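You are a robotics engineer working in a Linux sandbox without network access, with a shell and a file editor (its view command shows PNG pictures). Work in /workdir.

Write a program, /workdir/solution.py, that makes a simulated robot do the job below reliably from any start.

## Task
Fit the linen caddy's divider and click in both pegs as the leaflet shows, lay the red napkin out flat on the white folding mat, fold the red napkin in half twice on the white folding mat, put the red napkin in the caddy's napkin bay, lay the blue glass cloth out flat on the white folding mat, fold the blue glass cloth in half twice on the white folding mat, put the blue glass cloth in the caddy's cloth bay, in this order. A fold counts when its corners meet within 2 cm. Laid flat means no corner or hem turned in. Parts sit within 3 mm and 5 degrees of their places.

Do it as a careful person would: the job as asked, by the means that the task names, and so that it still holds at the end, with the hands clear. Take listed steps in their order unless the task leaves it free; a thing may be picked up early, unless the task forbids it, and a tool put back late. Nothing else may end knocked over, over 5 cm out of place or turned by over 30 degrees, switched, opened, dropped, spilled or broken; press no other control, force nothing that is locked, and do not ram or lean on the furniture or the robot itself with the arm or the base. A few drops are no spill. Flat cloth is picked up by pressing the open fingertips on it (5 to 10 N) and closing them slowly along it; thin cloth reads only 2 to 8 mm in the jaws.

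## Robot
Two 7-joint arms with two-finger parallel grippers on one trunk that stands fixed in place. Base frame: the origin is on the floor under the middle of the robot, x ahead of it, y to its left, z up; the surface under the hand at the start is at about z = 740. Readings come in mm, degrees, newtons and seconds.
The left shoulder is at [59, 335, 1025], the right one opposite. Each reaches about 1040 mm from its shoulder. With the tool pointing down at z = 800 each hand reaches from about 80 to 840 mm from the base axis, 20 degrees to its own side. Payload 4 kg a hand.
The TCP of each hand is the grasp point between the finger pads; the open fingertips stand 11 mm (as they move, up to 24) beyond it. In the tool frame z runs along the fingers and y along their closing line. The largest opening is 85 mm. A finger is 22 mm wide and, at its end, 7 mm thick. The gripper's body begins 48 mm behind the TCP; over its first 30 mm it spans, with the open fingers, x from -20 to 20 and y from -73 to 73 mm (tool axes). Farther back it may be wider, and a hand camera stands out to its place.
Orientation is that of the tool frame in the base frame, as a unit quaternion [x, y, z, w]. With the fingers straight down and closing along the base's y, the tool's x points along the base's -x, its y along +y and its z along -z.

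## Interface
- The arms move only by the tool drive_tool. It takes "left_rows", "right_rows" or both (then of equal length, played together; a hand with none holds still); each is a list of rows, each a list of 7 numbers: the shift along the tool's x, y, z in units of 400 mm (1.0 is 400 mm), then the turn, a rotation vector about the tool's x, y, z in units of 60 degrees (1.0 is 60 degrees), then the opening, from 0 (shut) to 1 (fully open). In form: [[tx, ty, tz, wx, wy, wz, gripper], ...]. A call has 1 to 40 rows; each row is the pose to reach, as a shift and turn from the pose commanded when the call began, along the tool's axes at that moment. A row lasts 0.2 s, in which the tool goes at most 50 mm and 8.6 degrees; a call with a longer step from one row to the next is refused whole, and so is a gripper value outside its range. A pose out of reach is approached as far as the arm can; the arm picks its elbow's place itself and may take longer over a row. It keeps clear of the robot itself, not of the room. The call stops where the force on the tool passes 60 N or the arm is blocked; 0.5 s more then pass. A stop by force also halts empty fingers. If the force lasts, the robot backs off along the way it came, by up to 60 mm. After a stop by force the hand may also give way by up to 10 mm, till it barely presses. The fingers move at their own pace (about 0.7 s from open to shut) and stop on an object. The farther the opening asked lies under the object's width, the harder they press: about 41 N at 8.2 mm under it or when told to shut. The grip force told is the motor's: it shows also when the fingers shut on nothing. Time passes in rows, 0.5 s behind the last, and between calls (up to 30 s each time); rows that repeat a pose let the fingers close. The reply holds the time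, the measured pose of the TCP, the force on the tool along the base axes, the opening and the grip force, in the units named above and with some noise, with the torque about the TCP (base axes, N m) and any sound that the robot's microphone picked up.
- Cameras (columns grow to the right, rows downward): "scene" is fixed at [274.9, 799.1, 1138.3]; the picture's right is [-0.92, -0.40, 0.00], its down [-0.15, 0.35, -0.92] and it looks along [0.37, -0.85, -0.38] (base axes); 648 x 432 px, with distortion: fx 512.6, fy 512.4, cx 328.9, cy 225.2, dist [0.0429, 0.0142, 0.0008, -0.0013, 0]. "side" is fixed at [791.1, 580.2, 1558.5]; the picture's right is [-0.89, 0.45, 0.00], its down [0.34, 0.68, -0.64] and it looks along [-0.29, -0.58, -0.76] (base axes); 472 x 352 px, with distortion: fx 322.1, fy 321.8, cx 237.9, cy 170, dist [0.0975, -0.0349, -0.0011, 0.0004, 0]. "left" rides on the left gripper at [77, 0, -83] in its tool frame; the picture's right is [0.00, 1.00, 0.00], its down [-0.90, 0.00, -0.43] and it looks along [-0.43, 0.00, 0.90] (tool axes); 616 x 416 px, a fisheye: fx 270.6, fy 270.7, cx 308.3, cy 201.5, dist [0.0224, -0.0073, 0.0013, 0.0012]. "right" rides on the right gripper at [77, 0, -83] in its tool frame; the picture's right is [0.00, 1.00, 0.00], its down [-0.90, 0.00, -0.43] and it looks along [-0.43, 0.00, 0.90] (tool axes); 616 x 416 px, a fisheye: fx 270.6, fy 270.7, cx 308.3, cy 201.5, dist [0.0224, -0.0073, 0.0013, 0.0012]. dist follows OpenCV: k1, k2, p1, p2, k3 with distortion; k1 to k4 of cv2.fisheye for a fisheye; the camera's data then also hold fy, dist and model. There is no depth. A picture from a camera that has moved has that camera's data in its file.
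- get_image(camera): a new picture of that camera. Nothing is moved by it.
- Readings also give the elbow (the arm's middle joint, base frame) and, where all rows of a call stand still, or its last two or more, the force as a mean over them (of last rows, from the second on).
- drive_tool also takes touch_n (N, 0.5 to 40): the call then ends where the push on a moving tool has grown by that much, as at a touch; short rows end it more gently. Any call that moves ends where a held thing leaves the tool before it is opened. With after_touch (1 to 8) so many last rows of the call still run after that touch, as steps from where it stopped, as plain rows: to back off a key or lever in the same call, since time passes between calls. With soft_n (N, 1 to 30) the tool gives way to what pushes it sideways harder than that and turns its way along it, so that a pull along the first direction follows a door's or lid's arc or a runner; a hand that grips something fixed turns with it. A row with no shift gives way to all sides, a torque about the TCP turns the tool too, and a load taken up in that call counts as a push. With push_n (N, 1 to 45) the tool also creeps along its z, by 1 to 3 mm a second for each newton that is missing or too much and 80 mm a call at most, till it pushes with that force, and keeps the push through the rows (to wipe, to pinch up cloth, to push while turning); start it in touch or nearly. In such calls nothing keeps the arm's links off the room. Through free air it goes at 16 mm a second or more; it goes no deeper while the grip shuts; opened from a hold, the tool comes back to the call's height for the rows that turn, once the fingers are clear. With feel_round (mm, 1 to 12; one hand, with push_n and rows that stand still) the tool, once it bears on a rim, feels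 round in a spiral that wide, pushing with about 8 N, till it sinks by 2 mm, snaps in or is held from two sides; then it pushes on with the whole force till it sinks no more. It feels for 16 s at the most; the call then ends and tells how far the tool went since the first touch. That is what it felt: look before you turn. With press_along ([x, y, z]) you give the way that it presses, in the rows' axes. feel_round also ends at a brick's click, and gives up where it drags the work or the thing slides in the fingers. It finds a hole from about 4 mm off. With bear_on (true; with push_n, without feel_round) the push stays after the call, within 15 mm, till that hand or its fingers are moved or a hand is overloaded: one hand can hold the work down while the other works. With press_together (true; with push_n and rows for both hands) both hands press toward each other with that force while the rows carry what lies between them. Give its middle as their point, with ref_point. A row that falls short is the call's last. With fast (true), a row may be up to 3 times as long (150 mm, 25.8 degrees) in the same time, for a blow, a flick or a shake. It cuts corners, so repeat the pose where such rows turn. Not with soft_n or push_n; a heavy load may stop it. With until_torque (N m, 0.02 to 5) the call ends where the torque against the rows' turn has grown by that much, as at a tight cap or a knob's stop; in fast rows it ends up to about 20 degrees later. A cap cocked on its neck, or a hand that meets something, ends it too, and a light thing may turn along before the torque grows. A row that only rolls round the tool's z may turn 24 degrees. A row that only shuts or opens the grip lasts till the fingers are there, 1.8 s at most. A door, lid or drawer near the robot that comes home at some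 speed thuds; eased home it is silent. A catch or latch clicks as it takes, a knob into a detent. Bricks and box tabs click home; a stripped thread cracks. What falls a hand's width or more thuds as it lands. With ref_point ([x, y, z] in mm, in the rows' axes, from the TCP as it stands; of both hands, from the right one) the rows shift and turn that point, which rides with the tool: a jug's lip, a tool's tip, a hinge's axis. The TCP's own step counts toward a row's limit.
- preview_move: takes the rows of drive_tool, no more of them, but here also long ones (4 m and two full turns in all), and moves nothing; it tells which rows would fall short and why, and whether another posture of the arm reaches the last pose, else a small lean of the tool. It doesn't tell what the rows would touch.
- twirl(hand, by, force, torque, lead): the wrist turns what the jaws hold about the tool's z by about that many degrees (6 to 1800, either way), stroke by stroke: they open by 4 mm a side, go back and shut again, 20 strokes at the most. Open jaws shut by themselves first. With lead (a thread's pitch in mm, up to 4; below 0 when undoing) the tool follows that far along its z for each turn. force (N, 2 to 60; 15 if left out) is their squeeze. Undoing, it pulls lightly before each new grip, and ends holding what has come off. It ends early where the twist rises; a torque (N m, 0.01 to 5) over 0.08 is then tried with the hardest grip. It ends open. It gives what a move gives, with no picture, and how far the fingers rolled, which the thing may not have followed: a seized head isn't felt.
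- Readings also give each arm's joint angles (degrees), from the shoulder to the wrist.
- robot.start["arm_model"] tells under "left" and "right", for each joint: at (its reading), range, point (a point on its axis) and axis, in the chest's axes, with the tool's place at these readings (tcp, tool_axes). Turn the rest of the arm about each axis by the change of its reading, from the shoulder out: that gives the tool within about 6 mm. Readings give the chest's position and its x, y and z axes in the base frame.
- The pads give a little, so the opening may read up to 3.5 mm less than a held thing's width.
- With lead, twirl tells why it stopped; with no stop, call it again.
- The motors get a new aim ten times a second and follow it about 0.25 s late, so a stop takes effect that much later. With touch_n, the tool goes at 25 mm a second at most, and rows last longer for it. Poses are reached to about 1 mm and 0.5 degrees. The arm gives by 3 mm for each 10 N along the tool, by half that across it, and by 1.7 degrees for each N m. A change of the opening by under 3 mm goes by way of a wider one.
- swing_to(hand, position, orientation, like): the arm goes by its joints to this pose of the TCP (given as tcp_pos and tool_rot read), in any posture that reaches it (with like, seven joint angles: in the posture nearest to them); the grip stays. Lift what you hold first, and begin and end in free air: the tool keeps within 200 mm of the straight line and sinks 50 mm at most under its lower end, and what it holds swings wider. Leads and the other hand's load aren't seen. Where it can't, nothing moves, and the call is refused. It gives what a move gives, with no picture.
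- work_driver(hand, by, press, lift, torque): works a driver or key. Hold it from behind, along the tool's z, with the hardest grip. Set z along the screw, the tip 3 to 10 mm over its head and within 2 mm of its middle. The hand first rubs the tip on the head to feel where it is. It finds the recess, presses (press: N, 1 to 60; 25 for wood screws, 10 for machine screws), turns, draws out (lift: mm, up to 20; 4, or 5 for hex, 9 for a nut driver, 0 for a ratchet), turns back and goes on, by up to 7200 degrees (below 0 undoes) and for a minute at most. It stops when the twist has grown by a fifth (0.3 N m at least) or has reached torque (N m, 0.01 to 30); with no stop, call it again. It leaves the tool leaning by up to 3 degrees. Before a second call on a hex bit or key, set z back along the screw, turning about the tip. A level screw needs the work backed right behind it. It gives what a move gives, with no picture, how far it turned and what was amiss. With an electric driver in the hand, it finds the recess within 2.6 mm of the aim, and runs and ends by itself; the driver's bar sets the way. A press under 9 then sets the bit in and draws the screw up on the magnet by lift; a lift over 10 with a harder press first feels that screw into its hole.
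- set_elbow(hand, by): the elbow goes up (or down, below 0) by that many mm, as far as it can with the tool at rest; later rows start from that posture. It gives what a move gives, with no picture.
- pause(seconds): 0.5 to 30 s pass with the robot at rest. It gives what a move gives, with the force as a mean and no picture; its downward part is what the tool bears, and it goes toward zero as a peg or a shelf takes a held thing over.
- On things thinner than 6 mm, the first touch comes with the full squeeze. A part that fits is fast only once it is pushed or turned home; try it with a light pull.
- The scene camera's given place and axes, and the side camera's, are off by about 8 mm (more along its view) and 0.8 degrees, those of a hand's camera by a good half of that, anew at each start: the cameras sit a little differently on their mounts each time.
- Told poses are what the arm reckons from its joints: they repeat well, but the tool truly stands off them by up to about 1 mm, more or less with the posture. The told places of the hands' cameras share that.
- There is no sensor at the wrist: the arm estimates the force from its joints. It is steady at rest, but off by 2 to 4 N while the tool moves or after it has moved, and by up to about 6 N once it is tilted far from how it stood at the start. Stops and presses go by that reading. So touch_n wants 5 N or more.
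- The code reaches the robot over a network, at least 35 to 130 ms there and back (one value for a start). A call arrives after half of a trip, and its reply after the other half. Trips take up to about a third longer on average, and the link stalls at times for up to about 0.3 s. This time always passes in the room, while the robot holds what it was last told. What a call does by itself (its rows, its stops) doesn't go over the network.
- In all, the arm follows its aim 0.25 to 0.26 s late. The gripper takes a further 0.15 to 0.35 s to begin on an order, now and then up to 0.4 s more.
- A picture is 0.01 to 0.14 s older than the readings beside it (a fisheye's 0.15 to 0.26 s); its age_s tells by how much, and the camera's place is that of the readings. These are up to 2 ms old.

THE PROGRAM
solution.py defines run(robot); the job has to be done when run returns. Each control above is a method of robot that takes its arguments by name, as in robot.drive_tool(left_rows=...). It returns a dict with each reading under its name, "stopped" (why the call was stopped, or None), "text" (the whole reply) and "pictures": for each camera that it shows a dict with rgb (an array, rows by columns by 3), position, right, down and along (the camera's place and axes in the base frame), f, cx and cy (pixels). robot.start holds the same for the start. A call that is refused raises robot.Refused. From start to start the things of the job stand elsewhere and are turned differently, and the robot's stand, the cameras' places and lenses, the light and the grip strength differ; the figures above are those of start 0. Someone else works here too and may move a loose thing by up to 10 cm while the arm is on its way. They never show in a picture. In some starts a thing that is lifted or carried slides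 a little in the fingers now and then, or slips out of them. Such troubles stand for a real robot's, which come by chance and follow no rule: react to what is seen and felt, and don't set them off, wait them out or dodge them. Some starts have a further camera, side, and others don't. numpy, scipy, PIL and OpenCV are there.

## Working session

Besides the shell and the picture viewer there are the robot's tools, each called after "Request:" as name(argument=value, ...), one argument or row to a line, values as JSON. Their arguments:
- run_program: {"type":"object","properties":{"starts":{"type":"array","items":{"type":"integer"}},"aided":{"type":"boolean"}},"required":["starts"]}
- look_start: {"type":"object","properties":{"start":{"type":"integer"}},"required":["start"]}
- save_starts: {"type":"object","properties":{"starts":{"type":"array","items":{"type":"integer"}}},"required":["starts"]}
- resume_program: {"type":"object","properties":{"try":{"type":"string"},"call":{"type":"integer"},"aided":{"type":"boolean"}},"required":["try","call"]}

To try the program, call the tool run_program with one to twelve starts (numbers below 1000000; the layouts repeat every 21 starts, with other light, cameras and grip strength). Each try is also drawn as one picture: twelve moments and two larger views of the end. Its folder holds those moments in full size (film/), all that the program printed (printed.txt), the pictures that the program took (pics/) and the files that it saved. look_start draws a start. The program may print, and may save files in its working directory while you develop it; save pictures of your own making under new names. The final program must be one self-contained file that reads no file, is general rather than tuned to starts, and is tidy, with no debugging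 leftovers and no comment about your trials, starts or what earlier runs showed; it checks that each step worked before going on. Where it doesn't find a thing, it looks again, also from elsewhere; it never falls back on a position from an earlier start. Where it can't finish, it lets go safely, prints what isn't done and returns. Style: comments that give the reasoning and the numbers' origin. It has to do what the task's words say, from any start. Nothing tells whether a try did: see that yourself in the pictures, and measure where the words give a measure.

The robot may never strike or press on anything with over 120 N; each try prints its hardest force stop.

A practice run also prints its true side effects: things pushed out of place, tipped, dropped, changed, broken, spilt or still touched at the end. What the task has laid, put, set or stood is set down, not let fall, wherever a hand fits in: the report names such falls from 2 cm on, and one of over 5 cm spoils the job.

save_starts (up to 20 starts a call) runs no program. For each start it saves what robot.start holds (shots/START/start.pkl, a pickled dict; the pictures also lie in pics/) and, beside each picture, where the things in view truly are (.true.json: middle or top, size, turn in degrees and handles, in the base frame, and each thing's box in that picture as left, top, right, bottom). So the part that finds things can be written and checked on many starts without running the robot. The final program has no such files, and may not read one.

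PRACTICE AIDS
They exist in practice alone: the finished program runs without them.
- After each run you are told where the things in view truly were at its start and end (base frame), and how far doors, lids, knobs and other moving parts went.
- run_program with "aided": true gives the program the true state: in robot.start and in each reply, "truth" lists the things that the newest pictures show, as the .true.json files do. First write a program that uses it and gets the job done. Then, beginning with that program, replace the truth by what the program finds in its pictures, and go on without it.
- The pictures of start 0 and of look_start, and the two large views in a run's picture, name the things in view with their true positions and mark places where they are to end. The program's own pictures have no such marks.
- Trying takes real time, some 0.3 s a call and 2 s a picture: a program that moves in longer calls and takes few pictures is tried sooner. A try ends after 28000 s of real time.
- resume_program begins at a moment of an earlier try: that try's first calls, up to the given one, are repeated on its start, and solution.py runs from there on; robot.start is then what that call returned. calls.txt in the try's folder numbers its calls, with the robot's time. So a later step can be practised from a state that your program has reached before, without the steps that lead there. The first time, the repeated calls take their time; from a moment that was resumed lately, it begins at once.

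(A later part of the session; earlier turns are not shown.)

```bash
cd /workdir; cat src/10_geometry.py src/20_motion.py
```

```text
import collections
import itertools

import numpy as np
import cv2
from scipy import ndimage, optimize
from scipy.spatial.transform import Rotation

HANDS = ('left', 'right')
SIDE = {'left': 1, 'right': -1}
UP = np.array([0.0, 0.0, 1.0])


# ---------------------------------------------------------------- geometry

def unit(v):
    v = np.asarray(v, float)
    return v / (np.linalg.norm(v, axis=-1, keepdims=True) + 1e-12)


def heading(degrees):
    """Level unit vector; 0 is straight ahead, 90 is the robot's left."""
    return np.array([np.cos(np.radians(degrees)), np.sin(np.radians(degrees)), 0.0])


def bearing(v):
    return float(np.degrees(np.arctan2(v[1], v[0])))


def wrap(degrees, period=360.0):
    return (degrees + period / 2) % period - period / 2


def at(point, z):
    return np.array([point[0], point[1], z], float)


def grid(*values):
    return np.stack(np.meshgrid(*values, indexing='ij'), -1).reshape(-1, len(values)).astype(float)


def length(v):
    return np.linalg.norm(v, axis=-1)


def angle(a, b):
    return np.degrees(np.arccos(np.clip((unit(a) * unit(b)).sum(-1), -1, 1)))


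def turn(axis, degrees):
    cross, radians = np.cross(np.eye(3), unit(axis)), np.radians(degrees)[..., None, None]
    return np.eye(3) + np.sin(radians) * cross + (1 - np.cos(radians)) * (cross @ cross)


def tool(yaw, lean=0.0):
    """Tool axes with the fingers down and the camera on the side `yaw`.

    `lean` swings the fingertips toward that side. It turns about the closing line, so both
    fingertips stay at one height."""
    return turn(UP, yaw) @ turn([0, 1, 0], -lean) @ np.diag([1.0, -1.0, -1.0])


def leaning(yaw, lean):
    """Like tool(), with the fingertips swung along a level vector whose length is in degrees."""
    return Rotation.from_rotvec(np.radians(np.cross(lean, UP))).as_matrix() @ tool(yaw)


def yaw_and_lean(axes):
    """The inverse of leaning()."""
    level = at(axes[:, 2], 0)
    lean = unit(level) * np.degrees(np.arctan2(np.linalg.norm(level), -axes[2, 2]))
    return bearing(Rotation.from_rotvec(np.radians(np.cross(UP, lean))).apply(axes[:, 0])), lean


def project(cam, points):
    """Pixels at which a camera shows points of the base frame."""
    d = np.asarray(points, float) - cam['position']
    x, y, z = d @ cam['right'], d @ cam['down'], d @ cam['along']
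    k = cam['dist']
    if cam['model'] == 'fisheye':
        r = np.hypot(x, y) + 1e-9
        t = np.arctan2(r, z)
        t2 = t * t
        s = t * (1 + t2 * (k[0] + t2 * (k[1] + t2 * (k[2] + t2 * k[3])))) / r
        u, v = x * s, y * s
    else:
        z = np.maximum(z, 1e-3)
        x, y = np.clip(x / z, -2, 2), np.clip(y / z, -2, 2)
        r2 = x * x + y * y
        s = 1 + r2 * (k[0] + r2 * (k[1] + r2 * k[4]))
        u = x * s + 2 * k[2] * x * y + k[3] * (r2 + 2 * x * x)
        v = y * s + k[2] * (r2 + 2 * y * y) + 2 * k[3] * x * y
    return np.stack([cam['f'] * u + cam['cx'], cam['fy'] * v + cam['cy']], -1)


def rays(cam, pixels):
    """Unit directions in the base frame along which pixels look."""
    pixels = np.asarray(pixels, float)
    flat = pixels.reshape(-1, 2)
    x, y = (flat[:, 0] - cam['cx']) / cam['f'], (flat[:, 1] - cam['cy']) / cam['fy']
    k = cam['dist']
    if cam['model'] == 'fisheye':
        r = np.hypot(x, y) + 1e-12
        t = r
        for _ in range(6):
            t2 = t * t
            t = r / (1 + t2 * (k[0] + t2 * (k[1] + t2 * (k[2] + t2 * k[3]))))
        d = np.stack([np.sin(t) * x / r, np.sin(t) * y / r, np.cos(t)], -1)
    else:
        q = cv2.undistortPoints(np.stack([x, y], -1)[:, None], np.eye(3), np.array(k, float))[:, 0]
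        d = unit(np.c_[q, np.ones(len(q))])
    return (d @ np.array([cam['right'], cam['down'], cam['along']])).reshape(*pixels.shape[:-1], 3)


def on_level(cam, pixels, z):
    """Where pixels meet the level plane at height z."""
    d = rays(cam, pixels)
    return cam['position'] + d * ((z - cam['position'][2]) / np.minimum(d[..., 2], -1e-3))[..., None]


# ---------------------------------------------------------------- arms

TIP = 23.5  # the fingertips' distance beyond the TCP at openings up to 40 mm
CAMERA = np.array([77.0, 0.0, -83.0])  # a hand camera's place in its tool frame


def finger_reach(opening):
    """The same at any opening: each finger swings on a 57 mm link, which leaves 11 mm when wide open."""
    return TIP - 56.7 + np.sqrt(57 ** 2 - (opening / 2 - 6) ** 2)


class Setback(Exception):
    """A step went wrong; the hands let go, and it is tried again from a new look."""


class Unreached(Setback):
    """An arm can't go the way that was asked."""


def beside(points, one, other, radius):
    """How far points lie outside a strip of this radius, seen from above."""
    line, offsets = (other - one)[:2], (points - one)[..., :2]
    share = np.clip(offsets @ line / (line @ line + 1e-9), 0, 1)
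    return length(offsets - share[..., None] * line) - radius


def clearance(place, axes, opening, obstacles):
    """The least distance from the hand to obstacles, given as (one end, other end, radius, top)."""
    gap = opening / 2
    sections = [(11, gap, TIP), (11, gap + 7, TIP), (11, gap + 8, 10), (12, gap + 9, 2), (12, gap + 10, -5), (16, gap + 18, -12),
                (18, gap + 22, -20), (19, gap + 27, -33), (20, gap + 32, -48), (20, 0, -48), (38, 45, -78), (38, 0, -78)]
    points = np.array([(a * x, b * y, z) for x, y, z in sections for a in (-1, 1) for b in (-1, 1)]
                      + [CAMERA + (x, y, z) for x in (-14, 14) for y in (-20, 20) for z in (-14, 14)])
    points = points @ np.swapaxes(axes, -1, -2) + place[..., None, :]
    least = np.full(place.shape[:-1], np.inf)
    for one, other, radius, top in obstacles:
        least = np.minimum(least, np.maximum(beside(points, one, other, radius), points[..., 2] - top).min(-1))
    return least


class ArmModel:
    """The joint chain of robot.start['arm_model'], used to judge reach and to name postures."""

    def __init__(self, model, chest, chest_axes):
        axes = np.array(chest_axes, float).T
        self.points = np.array(model['point']) @ axes.T + chest
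        self.axes = unit(np.array(model['axis']) @ axes.T)
        self.rest = np.array(model['at'], float)
        self.limits = np.array(model['range'], float)
        self.tcp = axes @ model['tcp'] + chest
        self.tool = axes @ np.array(model['tool_axes']).T
        self.shoulder = at(self.points[0], self.points[1][2])
        self.upper = np.linalg.norm(self.points[3] - self.points[1])
        self.fore = np.linalg.norm(self.points[5] - self.points[3])
        self.hand = np.linalg.norm(self.tcp - self.points[5])

    def forward(self, angles):
        """Tool place, tool axes and Jacobian (mm and radians) at these joint angles."""
        rot, shift, points, axes = np.eye(3), np.zeros(3), [], []
        steps = Rotation.from_rotvec(self.axes * np.radians(angles - self.rest)[:, None]).as_matrix()
        for point, axis, step in zip(self.points, self.axes, steps):
            points.append(rot @ point + shift)
            axes.append(rot @ axis)
            shift = shift + rot @ (point - step @ point)
            rot = rot @ step
        tcp = rot @ self.tcp + shift
        return tcp, rot @ self.tool, np.r_[np.cross(axes, tcp - np.array(points)).T, np.array(axes).T]

    def posture(self, place, axes):
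        """Elbow-up joint angles for a pose: the posture with the most room to every joint limit."""
        way = bearing(place - self.hand * axes[:, 2] - self.shoulder)
        angles = np.array([way * self.axes[0][2], 40.0, 0.0, 80.0, 0.0, 50.0, 0.0])
        weight = np.array([1, 1, 1, 300, 300, 300.0])
        for _ in range(60):
            tcp, rot, jacobian = self.forward(angles)
            miss = np.r_[place - tcp, Rotation.from_matrix(axes @ rot.T).as_rotvec()] * weight
            if np.linalg.norm(miss) < 0.5:
                break
            jacobian = jacobian * weight[:, None]
            jacobian[:, 2] = 0  # the upper arm doesn't roll, which keeps the elbow on top
            step = np.degrees(jacobian.T @ np.linalg.solve(jacobian @ jacobian.T + 400 * np.eye(6), miss))
            angles = np.clip(angles + step * min(1, 25 / np.abs(step).max()), *self.limits.T)
        return angles

    def elbow(self, wrist):
        """Where the elbow is when it stays on top."""
        span, line = length(wrist - self.shoulder)[..., None], unit(wrist - self.shoulder)
        along = np.clip((self.upper ** 2 - self.fore ** 2 + span ** 2) / (2 * span), -self.upper, self.upper)
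        return self.shoulder + along * line + np.sqrt(self.upper ** 2 - along ** 2) * unit(UP - line[..., 2:] * line)

    def wrist(self, place, axes):
        """The wrist's place and the angles of its three joints, the first of them without its sign."""
        wrist = place - self.hand * axes[..., 2]
        forearm = wrist - self.elbow(wrist)
        hinge = np.cross(axes[..., 2], forearm)
        return (wrist, angle(hinge, np.cross(wrist - self.shoulder, UP)), angle(forearm, axes[..., 2]),
                np.degrees(np.arctan2((hinge * axes[..., 0]).sum(-1), (hinge * axes[..., 1]).sum(-1))))

    def slack(self, place, axes):
        """How comfortably poses are reached, in mm (a degree counts as 3 mm); below 0 they aren't."""
        wrist, twist, bend, roll = self.wrist(place, axes)
        span, trunk = length(wrist - self.shoulder), np.hypot(wrist[..., 0], np.maximum(wrist[..., 2] - self.shoulder[2], 0))
        ahead = ((self.elbow(wrist) - self.shoulder) * unit((wrist - self.shoulder) * [1, 1, 0])).sum(-1)
        # The elbow's limit of 145 degrees leaves a span of 245 mm, an upright upper arm and a straight
        # wrist are singular, and the two roll joints end at 175 degrees.
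        return np.minimum.reduce([self.upper + self.fore - 10 - span, span - 265, trunk - 200, ahead - 50, 3 * (112 - bend),
                                  3 * (bend - 20), 3 * (160 - np.abs(roll)), 3 * (120 - twist)])

    def balls(self, place, axes):
        """The arm at a pose as balls (x, y, z, radius): fingers, knuckles, camera, hand and links."""
        hand = np.array([(0, 20, 10, 14), (0, -20, 10, 14), (0, 32, -35, 22), (0, -32, -35, 22), (*CAMERA, 25)]
                        + [(0, 0, -z, 45) for z in range(100, 311, 70)], float)
        hand[:, :3] = hand[:, :3] @ axes.T + place
        elbow = self.elbow(hand[-1, :3])
        links = np.r_[np.linspace(hand[-1, :3], elbow, 6), np.linspace(elbow, self.shoulder, 7)]
        return np.r_[hand, np.insert(links, 3, 48, axis=1)]

    def outward(self, place):
        return unit(at(np.asarray(place) - self.shoulder, 0))

    def unwound(self, yaw, place):
        """A yaw as the last joint has to reach it: its dead zone is with the camera toward the shoulder."""
        way = bearing(self.outward(place))
        return way + wrap(yaw - way)

    def eased(self, points, axes, ahead=0.0):
        """These axes, leaned as little as it takes to bring the spot `ahead` of the TCP to all of the points."""
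        leans = np.arange(-48, 49, 4.0)
        turned = turn(np.cross(self.outward(points[-1]), UP), leans) @ axes
        slack = np.min([self.slack(point - ahead * turned[..., 2], turned) for point in points], 0)
        return turned[np.argmax(np.minimum(slack, 5) - 0.2 * np.abs(leans))]

    def easy(self, point, yaw, ahead=0.0, liked=0.0):
        """The pose nearest to upright that brings the spot `ahead` of the TCP to a point with room to spare."""
        def pose(lean):
            axes = leaning(yaw, lean * self.outward(point))
            return point - ahead * axes[:, 2], axes
        return pose(max(np.arange(-45, 66, 3.0), key=lambda a: min(self.slack(*pose(a)), 25) - 0.1 * abs(a - liked)))


class Robot:
    """The robot's controls in terms of poses in the base frame; openings are in mm."""

    FULL = 85.0

    def __init__(self, robot):
        self.api = robot
        self.state = dict(robot.start)
        chest = np.array(self.state['chest position'], float)
        self.arm = {h: ArmModel(self.state['arm_model'][h], chest, self.state['chest axes']) for h in HANDS}
        self.asked = {h: min(self.FULL, self.opening(h)) for h in HANDS}
        self.empty = {h: 0.0 for h in HANDS}  # what the jaws read when shut on nothing
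        self.snaps = 0  # how many the microphone has picked up

    def place(self, hand):
        return np.array(self.state[hand + '_tcp_pos'], float)

    def axes(self, hand):
        return Rotation.from_quat(self.state[hand + '_tool_rot']).as_matrix()

    def opening(self, hand):
        return float(self.state[hand + '_opening'])

    def force(self, hand):
        return np.array(self.state[hand + '_contact_force'], float)

    def tips(self, hand):
        return self.place(hand) + TIP * self.axes(hand)[:, 2]

    def holding(self, hand, least=0.45):
        """Cloth that is about to slide out adds 0.7 mm to what empty jaws read, a whole layer 1.5 mm."""
        return self.asked[hand] == 0 and self.opening(hand) > self.empty[hand] + least

    def gap(self, left, right):
        """The room between the two arms at these poses."""
        a, b = self.arm['left'].balls(*left[:2]), self.arm['right'].balls(*right[:2])
        return (length(a[:, None, :3] - b[:, :3]) - a[:, 3:] - b[:, 3]).min()

    def note(self, reply):
        self.state.update(reply)
        self.snaps += 'snap' in str(reply.get('heard'))
        return reply

    def pause(self, seconds):
        return self.note(self.api.pause(seconds=seconds))

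    def raise_elbows(self, hands):
        """Turns of the tool swing the elbow out, and then the wrist runs into its limits. True if one had to rise."""
        sunk = {h: self.arm[h].elbow(self.place(h) - self.arm[h].hand * self.axes(h)[:, 2])[2] - self.state[h + '_elbow'][2] for h in hands}
        for hand in hands:
            if sunk[hand] > 20:
                t0 = self.state['time_s']  #DEV
                self.note(self.api.set_elbow(hand=hand, by=float(sunk[hand])))
                print('   elbow', hand, round(sunk[hand]), 'dt %.1f' % (self.state['time_s'] - t0), np.round(self.state[hand + '_joint angles']).astype(int).tolist())  #DEV
        return max(sunk.values()) > 20

    def picture(self, camera):
        return self.note(self.api.get_image(camera=camera))['pictures'][camera]

    def rows(self, paths):
        """drive_tool's rows for lists of (place, axes, opening), for one hand or both together."""
        rows = {}
        for hand, path in paths.items():
            place, axes = self.place(hand), self.axes(hand)
            rows[hand + '_rows'] = [[*(axes.T @ (p - place) / 400).tolist(),
                                     *(np.degrees(Rotation.from_matrix(axes.T @ r).as_rotvec()) / 60).tolist(),
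                                     float(np.clip((width or 0) / self.FULL, 0, 1))] for p, r, width in path]
        return rows

    def reaches(self, paths):
        """Whether the robot itself finds that these poses can be passed in turn."""
        reply = self.api.preview_move(**self.rows(paths))
        if 'every row is in reach' not in reply['text']: print('  PREVIEW', reply['text'][:260].replace('\n', ' | '))  #DEV
        return 'every row is in reach' in reply['text']

    def drive(self, paths, **options):
        reply = self.note(self.api.drive_tool(**self.rows(paths), **options))
        self.asked.update({hand: path[-1][2] for hand, path in paths.items()})
        reply['short'] = any('out of reach' in key for key in reply)
        if reply['short']: print('SHORT', [(k, v) for k, v in reply.items() if 'out of reach' in k], {h[0]: np.round(reply[h + '_joint angles']).astype(int).tolist() for h in paths})  #DEV
        return reply

    @staticmethod
    def between(start, goal, count, arm=None):
        """Rows from one pose to the next. The yaw goes the short way, or as the last joint of `arm` allows."""
        (yaw0, lean0), (yaw1, lean1) = yaw_and_lean(start[1]), yaw_and_lean(goal[1])
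        if arm is None or abs(wrap(yaw1 - yaw0)) < 30:
            yaw1 = yaw0 + wrap(yaw1 - yaw0)
        else:
            yaw0, yaw1 = arm.unwound(yaw0, start[0]), arm.unwound(yaw1, goal[0])
        return [(start[0] + (goal[0] - start[0]) * s, leaning(yaw0 + (yaw1 - yaw0) * s, lean0 + (lean1 - lean0) * s),
                 goal[2]) for s in np.arange(1, count + 1) / count]

    @staticmethod
    def longest_row(start, rows, step):
        """The longest of these rows as a share of what a row may be (8.6 degrees, less a margin)."""
        return max(max(np.linalg.norm(b[0] - a[0]) / step, np.degrees(Rotation.from_matrix(a[1].T @ b[1]).magnitude()) / 8.2)
                   for a, b in zip([start] + rows, rows))

    def go(self, ways, step=45.0, rest=0, **options):
        """Move through waypoints (place, axes, opening) on straight lines; None keeps a value.

        Two hands pass their waypoints together. `rest` rows stand still at the end."""
        now = {h: self.pose(h) for h in ways}
        legs = []
        for leg in zip(*ways.values()):
            now = {h: tuple(old if new is None else new for old, new in zip(now[h], point))
                   for h, point in zip(ways, leg)}
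            legs.append(now)
        raised = False
        while True:
            now = first = {h: self.pose(h) for h in ways}
            rows = []
            for index, goals in enumerate(legs):
                count = 1
                while True:
                    part = {h: self.between(now[h], goals[h], count) for h in ways}
                    excess = max(self.longest_row(now[h], part[h], step) for h in ways)
                    if excess <= 1:
                        break
                    count = int(np.ceil(count * excess))
                rows += [(index, {h: part[h][k] for h in ways}) for k in range(count)]
                now = goals
            rows += rows[-1:] * rest
            # A call has 40 rows at most, and a turn vector is unique only below 180 degrees.
            count = next((k for k, (_, row) in enumerate(rows[:40]) if any(
                Rotation.from_matrix(first[h][1].T @ row[h][1]).magnitude() > np.radians(170) for h in ways)), 40)
            held = [h for h in HANDS if self.holding(h)]
            reply = self.drive({h: [row[h] for _, row in rows[:count]] for h in ways}, **options)
            if 'left the tool' in (reply['stopped'] or ''):
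                # Cloth that only brushed the fingers ends a call too, so it is the jaws that tell.
                self.drive({h: [self.pose(h)] * 3 for h in held or ways})
                if any(self.asked[h] == 0 and not self.holding(h) for h in held):
                    raise Setback('it slid from the fingers')
                print('  (left the tool, going on)')  #DEV
            elif reply['stopped'] and 'touch_n' not in options:
                raise Setback(reply['stopped'])
            elif reply['short'] and any(length(self.place(h) - legs[-1][h][0]) > 6 for h in ways):
                if raised or not self.raise_elbows(ways):
                    raise Unreached('a pose is out of reach')
                raised = True
            elif count >= len(rows) or reply['stopped'] or reply['short']:
                return reply
            reached = min(range(len(rows[:count])), key=lambda k: sum(
                length(rows[k][1][h][0] - self.place(h)) + 100 * np.linalg.norm(rows[k][1][h][1] - self.axes(h)) for h in ways))
            legs = legs[rows[min(reached + 1, len(rows) - 1)][0]:]

    def move(self, hand, place=None, axes=None, opening=None, **options):
        place = None if place is None else np.asarray(place, float)
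        return self.go({hand: [(place, axes, opening)]}, **options)

    def pose(self, hand):
        return self.place(hand), self.axes(hand), self.asked[hand]

    def route(self, hand, goal, level):
        """Waypoints up to a level, across and down to a goal, leaned as little as the arm's reach demands."""
        arm, start = self.arm[hand], self.pose(hand)
        goal = tuple(old if new is None else new for old, new in zip(start, goal))
        first, last = ((at(place, max(place[2], level)), axes, opening) for place, axes, opening in (start, goal))
        return [(place, arm.eased([place], axes), opening)
                for place, axes, opening in [first] + self.between(first, last, 5, arm)] + [goal]

    def travel(self, goals, rest=0, level=880.0):
        """Take hands to poses (place, axes, opening) over the top of everything on the table."""
        routes = {h: self.route(h, goal, level) for h, goal in goals.items()}
        orders = [[tuple(routes)]] + [[HANDS[:1], HANDS[1:]], [HANDS[1:], HANDS[:1]]] * (len(routes) == 2)

        def room(order):
            now, least = {h: self.pose(h) for h in HANDS}, 35
            for hands, k in itertools.product(order, range(7)):
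                now.update({h: routes[h][k] for h in hands})
                least = min(least, self.gap(now['left'], now['right']))
            return least

        try:
            if any(self.wound(h) for h in routes):
                raise Unreached('an arm is wound up')
            for hands in max(orders, key=room):
                self.go({h: routes[h] for h in hands}, rest=rest)
            return
        except Setback as trouble:
            print('travel:', trouble)  #DEV
            if not isinstance(trouble, Unreached):
                raise
        # The straight way leads past a joint's end or the other arm, so each arm goes by its joints.
        for hand, route in routes.items():
            if self.place(hand)[2] < level:
                self.drive({hand: [(self.place(hand) + rise * UP, *self.pose(hand)[1:]) for rise in (40, 80, 120)]})
        above = {h: (at(route[-2][0], max(route[-2][0][2], level + 60)), route[-2][1]) for h, route in routes.items()}
        if not self.swing_all(above):
            self.swing_all({h: self.parked(h)[:2] for h in HANDS if not self.holding(h) and self.place(h)[2] > level - 10})
            if not self.swing_all(above):
                raise Unreached('the arms find no way')
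        self.go({h: route[-1:] for h, route in routes.items()}, rest=rest)

    def swing_all(self, poses):
        """An arm that finds the other one in its way tries again after that has gone."""
        waiting = list(poses)
        for hand in waiting + waiting[:-1]:
            if hand in waiting and self.swing(hand, *poses[hand]):
                waiting.remove(hand)
        return not waiting

    def wound(self, hand):
        """Whether the shoulder or the wrist has flipped over, which leaves their joints little room."""
        return np.abs(self.state[hand + '_joint angles'])[[0, 2, 4]].max() > 125

    def parked(self, hand):
        """A pose out to the hand's own side, clear of everything that the other arm does."""
        side = 1 if hand == 'left' else -1
        return np.array([470.0, side * 530, 960]), tool(side * 20, 10), None

    def viewing(self, hand, target, height, yaws=None, back=0.0):
        """A pose whose camera looks at a target from `height`, from as little behind it as the arm allows."""
        arm = self.arm[hand]
        way = bearing(arm.outward(target))
        options = []
        for yaw in way + np.arange(-90, 91, 30) if yaws is None else yaws:
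            for behind in back + np.arange(0, 1.1 * height, 20):
                # At a lean of 17 degrees, straight down lies in the middle of the picture's free part.
                axes = tool(yaw, 17 + np.degrees(np.arctan2(behind, height)))
                place = target + height * UP - behind * heading(yaw) - axes @ CAMERA
                options.append((min(arm.slack(place, axes), 20) - 0.05 * behind - 0.02 * abs(wrap(yaw - way)), place, axes))
        return (*max(options, key=lambda option: option[0])[1:], None if self.holding(hand) else self.FULL)

    def push(self, hand, force, **options):
        """Push straight down from where the hand is."""
        return self.drive({hand: [self.pose(hand)] * 3}, push_n=force,
                          press_along=(self.axes(hand).T @ -UP).tolist(), **options)

    def swing(self, hand, place, axes):
        """Go by the joints into the elbow-up posture; False if the robot finds no way."""
        try:
            self.note(self.api.swing_to(hand=hand, position=[float(v) for v in place],
                                        orientation=Rotation.from_matrix(axes).as_quat().tolist(),
                                        like=self.arm[hand].posture(np.asarray(place, float), axes).tolist()))
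        except self.api.Refused as e:
            print('swing refused', e)  #DEV
            return False
        return True
```

```bash
cd /workdir; cat src/50_bench.py src/70_outline.py src/75_hands.py
```

```text
# ---------------------------------------------------------------- the workplace

class Bench:
    """The robot, its cameras and what is known of the table."""

    def __init__(self, robot):
        self.bot = Robot(robot)
        self.eyes = Eyes(self.bot)
        self.mat = None  # the middle of its top
        self.mat_axes = None
        self.caddy = None
        self.pegged = []  # the colours of the pegs that are in
        self.holder = []  # as obstacles
        self.overview = []

    def survey(self):
        """Look over the table from three sides with each hand: it shows the things and calibrates the cameras."""
        bot, eyes = self.bot, self.eyes
        posts = {'left': np.array([480.0, 200, 1010]), 'right': np.array([480.0, -230, 1010])}
        for hand in HANDS:
            # The arms may start wound up; a swing brings each into the elbow-up posture.
            if not bot.swing(hand, posts[hand], tool(0, 15)):
                bot.travel({hand: (posts[hand], tool(0, 15), None)})
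        bot.go({h: [(None, None, 0)] for h in HANDS}, rest=3)
        bot.empty = {h: bot.opening(h) for h in HANDS}
        print('empty', bot.empty)  #DEV
        for yaw, lean in ((80, 40), (-80, 40), (0, 15)):
            bot.go({h: [(posts[h], tool(yaw, lean), bot.FULL)] for h in HANDS}, rest=2)
            for hand in HANDS:
                eyes.album[hand].append(eyes.noted(hand, bot.picture(hand)))
        for hand in HANDS:
            eyes.learn_mount(hand, posts[hand])
        taken = eyes.album['left'][-3:] + eyes.album['right'][-3:]
        mat = find_mat([eyes.corrected(cam) for cam in taken[1:4] + taken[5:]])
        if mat is None:
            raise Setback('the mat is not to be seen')
        self.mat, self.mat_axes = mat[:3], turn(UP, mat[3])
        for hand in HANDS:
            eyes.learn_tint(hand, self.mat)
        self.overview = [eyes.corrected(cam) for cam in taken]
        self.caddy = find_caddy(self.overview, self.mat + [0, 200, 0], 450)
        if self.caddy is None:
            self.search_caddy()

    def alone(self, hand):
        """Park the other hand."""
        other = HANDS[hand == 'left']
        if np.linalg.norm(self.bot.place(other) - self.bot.parked(other)[0]) > 20:
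            self.bot.travel({other: self.bot.parked(other)})

    def search_caddy(self, hand='left'):
        self.alone(hand)
        for along, aside in ((0, 380), (200, 380), (-120, 380), (0, 200)):
            target = self.mat + [along, aside, 0]
            found = find_caddy([self.eyes.view(hand, target, 330)], target, 350, self.pegged)
            if found:
                self.caddy = found
                return
        raise Setback("the caddy's sockets are not to be seen")

    def measure_caddy(self, hand='left'):
        """Look straight down on the sockets. Returns the picture."""
        self.alone(hand)
        for _ in range(2):
            target = (self.caddy.socket('red') + self.caddy.socket('blue')) / 2
            cam = self.eyes.view(hand, target, 220, yaws=bearing(self.caddy.x) + np.array([90, -90]), learn=not self.bot.holding(hand))
            found = find_caddy([cam], target, 250, self.pegged)
            if found:
                self.caddy = found
                caddy_probe(self)  #DEV
                return cam
            self.search_caddy(hand)
        raise Setback("the caddy's sockets are not to be seen")

    def obstacles(self):
        return self.caddy.obstacles() + self.holder

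    def obstacles_near(self, point):
        """Those that a hand at work on this point can meet.

        From outside the caddy counts as solid, since a finger that landed inside would pinch its wall."""
        solid = [(self.caddy.bay('red'), self.caddy.bay('blue'), 97, CADDY_RIM)] * (self.floor(point) != CADDY_FLOOR)
        return [each for each in self.obstacles() + solid if beside(point, *each[:3]) < 140]

    def on_mat(self, x, y, z=MAT_TOP):
        return at(self.mat + self.mat_axes @ [x, y, 0], z)

    def floor(self, point):
        """The height of what a thing at this place lies on."""
        if np.all(np.abs(self.caddy.local(point)[:2]) < [194, 97]):
            return CADDY_FLOOR
        return MAT_TOP if np.all(np.abs((point - self.mat) @ self.mat_axes)[:2] < MAT_HALF) else TABLE


# ---------------------------------------------------------------- seeing cloth

CLOTH_SIDES = {'red': np.array([290.0, 290.0]), 'blue': np.array([263.0, 303.0])}  # as they lie when laid out
TAUT_SIDES = {'red': np.array([297.0, 297.0]), 'blue': np.array([275.0, 310.0])}  # and when drawn straight

Vertex = collections.namedtuple('Vertex', 'index point inward angle')


class Outline:
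    """A cloth's outline from above: points 2 mm apart, counter-clockwise."""

    def __init__(self, rim, whole):
        self.whole = whole
        flat = rim[:, :2].astype(np.float32)
        if cv2.contourArea(flat, oriented=True) < 0:
            rim = rim[::-1]
        run = np.r_[0, np.cumsum(length(np.diff(rim, axis=0, append=rim[:1])))]
        self.rim = np.stack([np.interp(np.arange(0, run[-1], 2), run[:-1], values, period=run[-1]) for values in rim.T], -1)
        self.area = cv2.contourArea(flat)
        box = cv2.boxPoints(cv2.minAreaRect(flat))
        self.box = np.insert(box if cv2.contourArea(box, oriented=True) > 0 else box[::-1], 2, rim[0, 2], axis=1).astype(float)
        self.middle = self.box.mean(0)

    def vertices(self):
        """The convex bends of the outline, judged over 24 mm each way."""
        before, after = (np.roll(self.rim, shift, 0) - self.rim for shift in (12, -12))
        angles = np.where(np.cross(after, before)[:, 2] > 0, angle(before, after), 180)
        return [Vertex(k, self.rim[k], unit(unit(before[k]) + unit(after[k])), angles[k])
                for k in np.flatnonzero((angles == ndimage.minimum_filter1d(angles, 21, mode='wrap')) & (angles < 150))]

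    def stretch(self, first, last):
        return np.roll(self.rim, -first, 0)[:(last - first) % len(self.rim) + 1]

    def waviness(self, first, last):
        """How far the outline between two of its points strays from the straight line."""
        part = self.stretch(first, last)
        return length(np.cross(part - part[0], unit(part[-1] - part[0]))).max()

    def corners(self):
        """The four corners of a flat cloth, and how far short of each it ends.

        A corner is where its two hems would meet. Hems bow by 10 mm, so each is followed only near
        the corner, yet beyond the 25 mm that a pinched tip spoils."""
        def meeting(one, other):
            lines = []
            for part in (one, other):
                dx, dy, x, y = cv2.fitLine(part[:, :2].astype(np.float32), cv2.DIST_HUBER, 2, 0.01, 0.01).ravel()
                lines.append((dy, -dx, dx * y - dy * x))
            meet = np.cross(*lines)
            return at(meet / (meet[2] + 1e-9), self.box[0, 2])

        found = []
        for corner in self.box:
            rim = np.roll(self.rim, -int(length(self.rim - corner).argmin()), 0)
            point = meeting(rim[14:48], rim[-48:-14])
            found.append(point if length(point - corner) < 45 and angle(rim[40] - rim[14], rim[-40] - rim[-14]) < 115 else corner)
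        return np.array(found), np.array([length(self.rim - corner).min() for corner in found])

    def nearest(self, point):
        return int(length(self.rim - point).argmin())


def outline_in(cam, colour, centre, allowed, z=MAT_TOP + 2):
    """The largest patch of a colour where `allowed` holds, or None if it is too small for a cloth."""
    view = TopView(cam, centre, 330, z)
    patch = ((np.nan_to_num(shown(cam, colour, view.grid)) > 0.5) & allowed(view.grid)).astype(np.uint8)
    # The glass cloth's white stripes are 6 mm wide.
    patch = cv2.morphologyEx(patch, cv2.MORPH_CLOSE, cv2.getStructuringElement(cv2.MORPH_ELLIPSE, (13, 13)))
    patch = cv2.morphologyEx(patch, cv2.MORPH_OPEN, np.ones((3, 3)))
    rim = max(cv2.findContours(patch, cv2.RETR_EXTERNAL, cv2.CHAIN_APPROX_NONE)[0], key=cv2.contourArea, default=None)
    if rim is None or cv2.contourArea(rim) < 4000:
        return None
    columns, rows = rim[:, 0].T
    whole = ndimage.binary_erosion(view.seen, iterations=4)[rows, columns].all()
    return Outline(ndimage.gaussian_filter1d(view.points(rim[:, 0]), 1.5, axis=0, mode='wrap'), whole)


def see_cloth(bench, colour, around):
    """The cloth's outline from straight above. It is sought around a point first, then all over the table."""
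    bot = bench.bot

    def on_table(points):
        # The floor tiles, which are red too, show beyond the table's edge, 25 mm before the mat.
        x, y, _ = np.moveaxis((points - bench.mat) @ bench.mat_axes, -1, 0)
        for p in MASKS: x = np.where(length((points - p)[..., :2]) < 22, 999, x)  #DEV
        return (x > -MAT_HALF[0] - 22) & (x < 330) & (bench.caddy.local(points)[..., 1] < 95)

    for target in [around] + [bench.on_mat(x, y) for x, y in ((0, -350), (0, 0), (30, 290), (50, -620))]:
        for height in (420, 470, 500):
            hand = 'right' if target[1] < 130 else 'left'
            other = HANDS[hand == 'left']
            bot.travel({hand: bot.viewing(hand, target, height), other: bot.parked(other)}, rest=2)
            cam = bench.eyes.look(hand)
            outline = outline_in(cam, colour, target, on_table)
            sketch(bench, colour, cam, outline, target)  #DEV
            if outline is None:
                break
            if outline.whole and length((outline.middle - target)[:2]) < 130:
                return outline
            target = outline.middle
        else:
            return outline
    raise Setback('the %s cloth is not to be seen' % colour)


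# ---------------------------------------------------------------- handling cloth

# A point of a hand's course. `tips` are places for the fingertips' lowest point, all with the same
# tool axes. The fingers close along `way`. `pitch` puts the wrist ahead along the way and `roll` to
# the left of it; each degree that reach takes from the pitch costs `firm`.
Station = collections.namedtuple('Station', 'tips way pitch firm opening roll care', defaults=(0, 0, 0))
# A pinch: the outer finger lands `outside` an edge and the inner one `width` mm farther `inward`.
# Of that width the outer finger covers `sweep`. It is lower by `drop`, which lets it scrape the mat.
# A leaning fingertip scrapes with one corner only, so each square degree of lean costs `care`.
Grip = collections.namedtuple('Grip', 'edge inward width outside sweep drop care')

LAYER = 1.2  # the thickness of cloth under a fingertip
WIPE = 38.0
LEANS = np.arange(-44, 45, 4.0)


def edge_grip(bench, edge, inward, width, outside=6, drop=2.2):
    """A pinch on the cloth's edge. The wider it is, the better it holds and the more it kinks the cloth.

    The inner finger holds the cloth still and the outer one sweeps, but only as far as the mat's
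    edge if it lands beside the mat: it would catch on that step."""
    steps = np.arange(0, width + 1, 2.0)
    ends = edge + (steps[:, None, None] - outside) * inward + np.outer([-11, 11], np.cross(UP, inward))
    inside = (MAT_HALF - np.abs((ends - bench.mat) @ bench.mat_axes)[..., :2]).min(2).max(1)
    catches = inside[0] < 2 and inside.max() > -2
    return Grip(edge, inward, width, outside, steps[np.argmax(inside > -4)] if catches else width, drop,
                np.interp(width, (44, 52), (0.15, 0.03)))


def anchor(grip):
    """Where the fingers meet."""
    return grip.edge + (grip.sweep - grip.outside) * grip.inward


def pinch_station(bench, grip):
    outer, inner = (grip.edge + (along - grip.outside) * grip.inward for along in (0, grip.width))
    drop = grip.drop + bench.floor(inner) - bench.floor(outer)
    return Station([at((outer + inner) / 2, bench.floor(outer))], grip.inward, -np.degrees(drop / grip.width), 4, grip.width, 0, grip.care)


def release_station(tips, way, pitch=15, wipe=WIPE):
    """Pinched cloth stands upright in the jaws; pitched ahead, it falls forward when they open."""
    return Station([tips, tips + wipe * way], way, pitch, 0.6, 16)


def hand_options(bench, hand, course, facing, liked):
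    """For each lean about the closing line that the hand may grip with: its cost and the poses along a course.

    `liked` is the lean of a grip that is already made."""
    arm, every = bench.bot.arm[hand], np.arange(len(LEANS))
    gripping = LEANS if liked is None else np.full(len(LEANS), liked)
    total, chosen, wound = (0.4 * np.abs(gripping) + course[0].care * gripping ** 2) * (liked is None), [], None
    for tips, way, pitch, firm, opening, roll, _ in course:
        # Only in free air may the hand roll otherwise than wished.
        changes, rolls = grid(np.arange(-60, 61, 5) if firm < 1 else [0],
                              roll + np.arange(-45, 46, 15) if firm < 0.3 else [roll]).T
        axes = turn(np.cross(UP, way), pitch + changes) @ tool(bearing(way) + 90 * facing, LEANS[:, None] - facing * rolls)
        offsets = -TIP * axes[..., 2] + (np.abs(axes[..., 2, :2]) @ [11, opening / 2 + 4])[..., None] * UP
        cost = firm * np.abs(changes) + 0.12 * np.abs(rolls - roll)
        for point in tips:
            cost = cost + np.interp(arm.slack(point + offsets, axes), (-300, 6, 60), (900, 1, 0))
            obstacles = bench.obstacles_near(point) if point[2] < CADDY_FLOOR + 70 else []
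            if obstacles:
                cost = cost + np.interp(clearance(point + offsets, axes, opening, obstacles), (-40, 3, 8), (1500, 40, 0))
        # A change of lean twists the cloth in the jaws, and the last joint can't pass from one of its ends to the other.
        twist = np.abs(LEANS - gripping[:, None])[..., None]
        cost = cost + (1e3 * twist if firm >= 1 else firm * (0.2 * twist + 0.012 * twist ** 2))
        last_joint = arm.wrist(tips[0] + offsets, axes)[3]
        cost = cost + np.interp(np.abs(last_joint), (110, 135, 160), (0, 2, 15))
        if wound is not None:
            cost = cost + np.maximum(np.abs(last_joint - wound[:, None, None]) - 100, 0)
        if not chosen and liked is not None:
            cost = cost + 1e3 * (every[:, None] != every)[..., None]
        best = np.unravel_index(cost.reshape(len(LEANS), -1).argmin(1), last_joint.shape)
        total, wound = total + cost[(every, *best)], last_joint[best]
        chosen.append([(tips[0] + offset, rot, None) for offset, rot in zip(offsets[best], axes[best])])
    return list(zip(total, zip(*chosen)))


def plan(bench, courses, facings=None, leans=None, room=28):
    """The cheapest poses along one or two hands' courses that keep the arms apart, and their cost.

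    Two courses end together. A facing is 1 for the camera left of the way and -1 for right."""
    options = [sorted((option for facing in ((1, -1) if facings is None else facings[hand])
                       for option in hand_options(bench, hand, course, facing, leans[hand] if leans else None)),
                      key=lambda option: option[0])[:20] for hand, course in courses.items()]
    for choice in sorted(itertools.product(*options), key=lambda choice: sum(cost for cost, _ in choice)):
        poses = {hand: list(option[1]) for hand, option in zip(courses, choice)}
        if len(poses) == 1 or all(bench.bot.gap(*pair) > room for pair in zip(poses['left'][::-1], poses['right'][::-1])):
            return sum(cost for cost, _ in choice), poses
    return np.inf, None


def lean_of(axes):
    return np.degrees(np.arcsin(axes[2, 0]))


def facing_of(axes, way):
    return 1 if np.cross(way, axes[:, 0])[2] > 0 else -1


def facing_away(grips):
    """Facings that keep two hands' cameras on their outer sides."""
    middle = np.mean([anchor(grip) for grip in grips.values()], 0)
    return {h: (1 if np.cross(grip.inward, anchor(grip) - middle)[2] > 0 else -1,) for h, grip in grips.items()}


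def hover(bench, grips, poses):
    """Go above the first poses of the courses, and tell whether the robot finds all of them in reach."""
    bot = bench.bot
    for hand in set(HANDS) - set(grips):
        bench.alone(HANDS[hand == 'left'])
    # Hands that work side by side turn into their poses farther apart.
    middle = np.mean([poses[h][0][0] for h in grips], 0)
    aside = {h: unit(poses[h][0][0] - middle) * max(110 - length(poses[h][0][0] - middle), 0) for h in grips}
    above = {h: poses[h][0][0] + aside[h] + 70 * UP for h in grips}
    try:
        bot.travel({h: (above[h], bot.arm[h].eased([above[h]], poses[h][0][1]), grip.width) for h, grip in grips.items()})
        bot.go({h: [(poses[h][0][0] + 48 * UP, poses[h][0][1], None)] for h in grips}, step=30, rest=1)
    except Unreached:
        return False
    bot.raise_elbows(grips)
    joints(bench, 'hover')  #DEV
    return bot.reaches(poses)


def first_in_reach(bench, options, dearest=150):
    """Hover for the cheapest of (cost, grips, poses, ...) that the robot can carry out, and return it."""
    for option in sorted(options, key=lambda option: option[0])[:4]:
        if option[0] < dearest and hover(bench, *option[1:3]):
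            return option
    raise Setback('the arms would not reach')


def pinch(bench, grips, poses, press=12):
    """Press the open fingertips down and close them slowly, then lift a little to see that they hold.

    Returns by how much each hand's grip lies farther from the edge than was planned."""
    bot, deeper = bench.bot, {}
    for attempt in range(3):
        # A miss has pushed the edge in, so the next try is wider on that side.
        widths = {h: grip.width + 9 * attempt for h, grip in grips.items()}
        sweeps = {h: (2 * grip.sweep / grip.width - 1) * grip.inward for h, grip in grips.items()}
        starts = {h: (poses[h][0][0] + 3.6 * attempt * sweeps[h] - (TIP - finger_reach(widths[h])) * UP, poses[h][0][1], widths[h])
                  for h in grips}
        room = min(clearance(*starts[h], bench.obstacles_near(anchor(grip))) for h, grip in grips.items())
        if attempt and room < 2:
            break
        deeper.update({h: 8 * attempt * grip.sweep / grip.width for h, grip in grips.items()})
        if bot.go({h: [(place + rise * UP, axes, width) for rise in (22, 22, 22, 4)[0 if attempt else 2:]]
                   for h, (place, axes, width) in starts.items()}, step=30, rest=1, **{'touch_n': 12} if room < 12 else {})['stopped']:
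            if any(bot.place(h)[2] > starts[h][0][2] + 12 for h in grips):
                raise Setback('a hand has met something on its way down')
        first = dict(widths)  #DEV
        for _ in range(3):
            # The push takes a second to build up. A row that only shuts would last till the fingers are there, hence
            # the 0.3 mm to and fro.
            widths = {h: bot.opening(h) for h in grips}
            shares = np.r_[0, 0, 0, 0, np.linspace(0, 1, 3 + int(max(widths.values()) / 5)), 1]
            if not bot.drive({h: [(bot.place(h) + 0.42 * widths[h] * share * sweeps[h] + 0.3 * (k % 2) * grip.inward,
                                   bot.axes(h), widths[h] * (1 - share)) for k, share in enumerate(shares)]
                              for h, grip in grips.items()}, push_n=press)['stopped']:
                break
        # The first 4 mm only take the push off, which lets the jaws finish closing.
        bot.drive({h: [(bot.place(h) + rise * UP, bot.axes(h), 0) for rise in (4, 4.3, 4)] for h in grips})
        if any(bot.opening(h) > 16 for h in grips):
            bot.go({h: [(None, None, widths[h]), (bot.place(h) + 60 * UP, None, None)] for h in grips})
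            raise Setback('the fingers caught on something hard')
        bot.drive({h: [(bot.place(h) + rise * UP + rise / 2 * sweeps[h], bot.axes(h), 0) for rise in (8, 15, 15)] for h in grips})
        print('  pinched', [(h[0], 'W%d' % first[h], 'lean%d' % lean_of(bot.axes(h)), bot.opening(h)) for h in grips], in_jaws(bench, grips))  #DEV
        grips = {h: grip for h, grip in grips.items() if not bot.holding(h, 1.15)}
        if not grips:
            return deeper
    raise Setback('the fingers missed the cloth')


def room_ahead(bench, place, axes, opening, way, wanted):
    """How much of a wanted way a hand can go before it comes within 3 mm of the caddy or the holder."""
    steps = np.arange(0, wanted + 1, 2.0)
    blocked = clearance(place + steps[:, None] * way, axes, opening, bench.obstacles()) < 3
    return steps[max(blocked.argmax() - 1, 0)] if blocked.any() else wanted


def release(bench, ways, wipe=WIPE):
    """Open while moving on, so that the rear finger stays behind the cloth and then strokes it down."""
    bot = bench.bot
    starts = {h: bot.place(h) for h in ways}
    room = {h: room_ahead(bench, starts[h], bot.axes(h), 16, way, wipe) for h, way in ways.items()}
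    bot.drive({h: [(starts[h] + min(ahead, room[h]) * way, bot.axes(h), 16) for ahead in (0, 1, 3, 5, 6, 6)] for h, way in ways.items()})
    bot.go({h: [(starts[h] + room[h] * way + rise * UP, None, None) for rise in (0, 30)] for h, way in ways.items()}, step=12)


def smoothing_station(bench, pin, outward, layers):
    """The sweeping finger is pitched up enough to pass over the layers without dragging them."""
    return Station([at(pin + along * outward, bench.floor(pin) + 0.3 + LAYER * layers) for along in (4, 35)],
                   outward, P.get('sweep_pitch', -0.8 - 0.4 * layers), 4, 70, 0, 0.03)


def smooth(bench, pins, layers=1):
    """Hold the cloth down with one finger and sweep the other one outward over it, by opening the jaws.

    That turns down what stands up, opens what is turned in on top and draws out ridges, all without
    shifting the cloth. `pins` lists (where the holding finger goes, the way outward); two hands
    work at a time where they can."""
    bot, pins = bench.bot, list(pins)

    def pose(hand, opening, rise):
        station, axes = stations[hand], poses[hand][0][1]
        across = axes[:, 1] * np.sign(axes[:, 1] @ station.way)
        return (station.tips[0] + (opening / 2 - 4) * across - finger_reach(opening) * axes[:, 2]
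                + (11 * abs(axes[2, 0]) + rise) * UP, axes)

    while pins:
        options = []
        for shares in [{h: 0} for h in HANDS] + [dict(zip(HANDS, pair)) for k in range(1, len(pins)) for pair in ((0, k), (k, 0))]:
            if len(shares) == 1 or (pins[shares['left']][0] - pins[shares['right']][0])[1] > 120:
                stations = {h: smoothing_station(bench, *pins[k], layers) for h, k in shares.items()}
                cost, poses = plan(bench, {h: [station] for h, station in stations.items()})
                options.append((cost - 12 * len(shares), shares, stations, poses))
        cost, shares, stations, poses = min(options, key=lambda option: option[0])
        pins = [pin for k, pin in enumerate(pins) if k not in shares.values()]
        if cost > 60:
            print('  smooth skipped', round(cost))  #DEV
            continue
        bot.travel({h: (*pose(h, 8, 30), 8) if h in shares else bot.parked(h) for h in HANDS}, level=830)
        bot.go({h: [(*pose(h, 8, 4), 8)] for h in shares}, step=25, rest=1)
        # The fingers begin a row later than the arm, so they are told a row earlier.
        openings = np.r_[8, 8, 8, np.linspace(8, 70, 13), 70, 70]
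        bot.drive({h: [(*pose(h, before, 4 - 0.3 * (k % 2)), opening) for k, (before, opening) in enumerate(zip(openings, openings[1:]))]
                   for h in shares}, push_n=P['ironF'])
        print('  smoothed', round(cost), [(h[0], 'lean%d' % lean_of(bot.axes(h)), 'z%.1f' % (bot.place(h) - pose(h, 70, 0)[0])[2], bot.opening(h), bot.force(h).round().tolist()) for h in shares], bot.state['stopped'] or '')  #DEV
        bot.go({h: [(bot.place(h) + 30 * UP, None, None)] for h in shares}, step=25)


def drag(bench, hand):
    """Let the cloth hang from one hand and lay it out toward the right, so that a corner trails on the mat."""
    bot = bench.bot
    start, end = bench.on_mat(10, 135), bench.on_mat(P['drag_x'], -215)
    way = unit(end - start)
    # The longest hang is the diagonal, 420 mm.
    course = [Station([start + (end - start) * share + rise * UP], way, 10, 0.1)
              for share, rise in ((0, 420), (0.05, 330), (0.45, 150), (0.86, 45))]
    poses = plan(bench, {hand: course + [release_station(end + 6 * UP, way, 25)]}, leans={hand: 0})[1][hand]
    bot.travel({hand: poses[0]}, rest=2, level=1020)
    bot.raise_elbows([hand])
    bot.go({hand: poses[1:]}, step=35)
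    head = bot.tips(hand)
    release(bench, {hand: way})
    return head, way


def put_down(bench):
    """After a setback: lay down whatever cloth is still held, and lift the hands clear."""
    bot = bench.bot
    high = [h for h in HANDS if bot.holding(h) and bot.tips(h)[2] > CADDY_RIM + 30]
    try:
        if len(high) == 2:
            # The plain way for two hands: ahead and down as far as they get, without turning.
            shift = bench.on_mat(110, -20, MAT_TOP + 25) - (bot.tips('left') + bot.tips('right')) / 2
            bot.drive({h: bot.between(bot.pose(h), (bot.place(h) + shift, bot.axes(h), 0), 16) for h in HANDS})
            high = [h for h in HANDS if bot.tips(h)[2] > CADDY_RIM + 30][-1:]
        free = [h for h in HANDS if h not in high]
        bot.go({h: [(None, None, max(bot.asked[h], 25))] for h in free}, rest=3)
        bot.travel({h: bot.parked(h) for h in free})
        for hand in high:
            drag(bench, hand)
    except Setback as trouble:
        print('  put_down:', trouble)  #DEV
        for hand in HANDS:
            if bot.holding(hand):
                place, axes, _ = bot.pose(hand)
                level = CADDY_RIM + 60 if clearance(at(place, MAT_TOP + 45), axes, 30, bench.obstacles()) < 5 else MAT_TOP + 45
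                bot.drive({hand: bot.between(bot.pose(hand), (at(place, level), axes, 0), 14)})
            bot.drive({hand: [(bot.place(hand) + rise * UP, bot.axes(hand), 40) for rise in (0, 0, 0, 30, 60)]})
```

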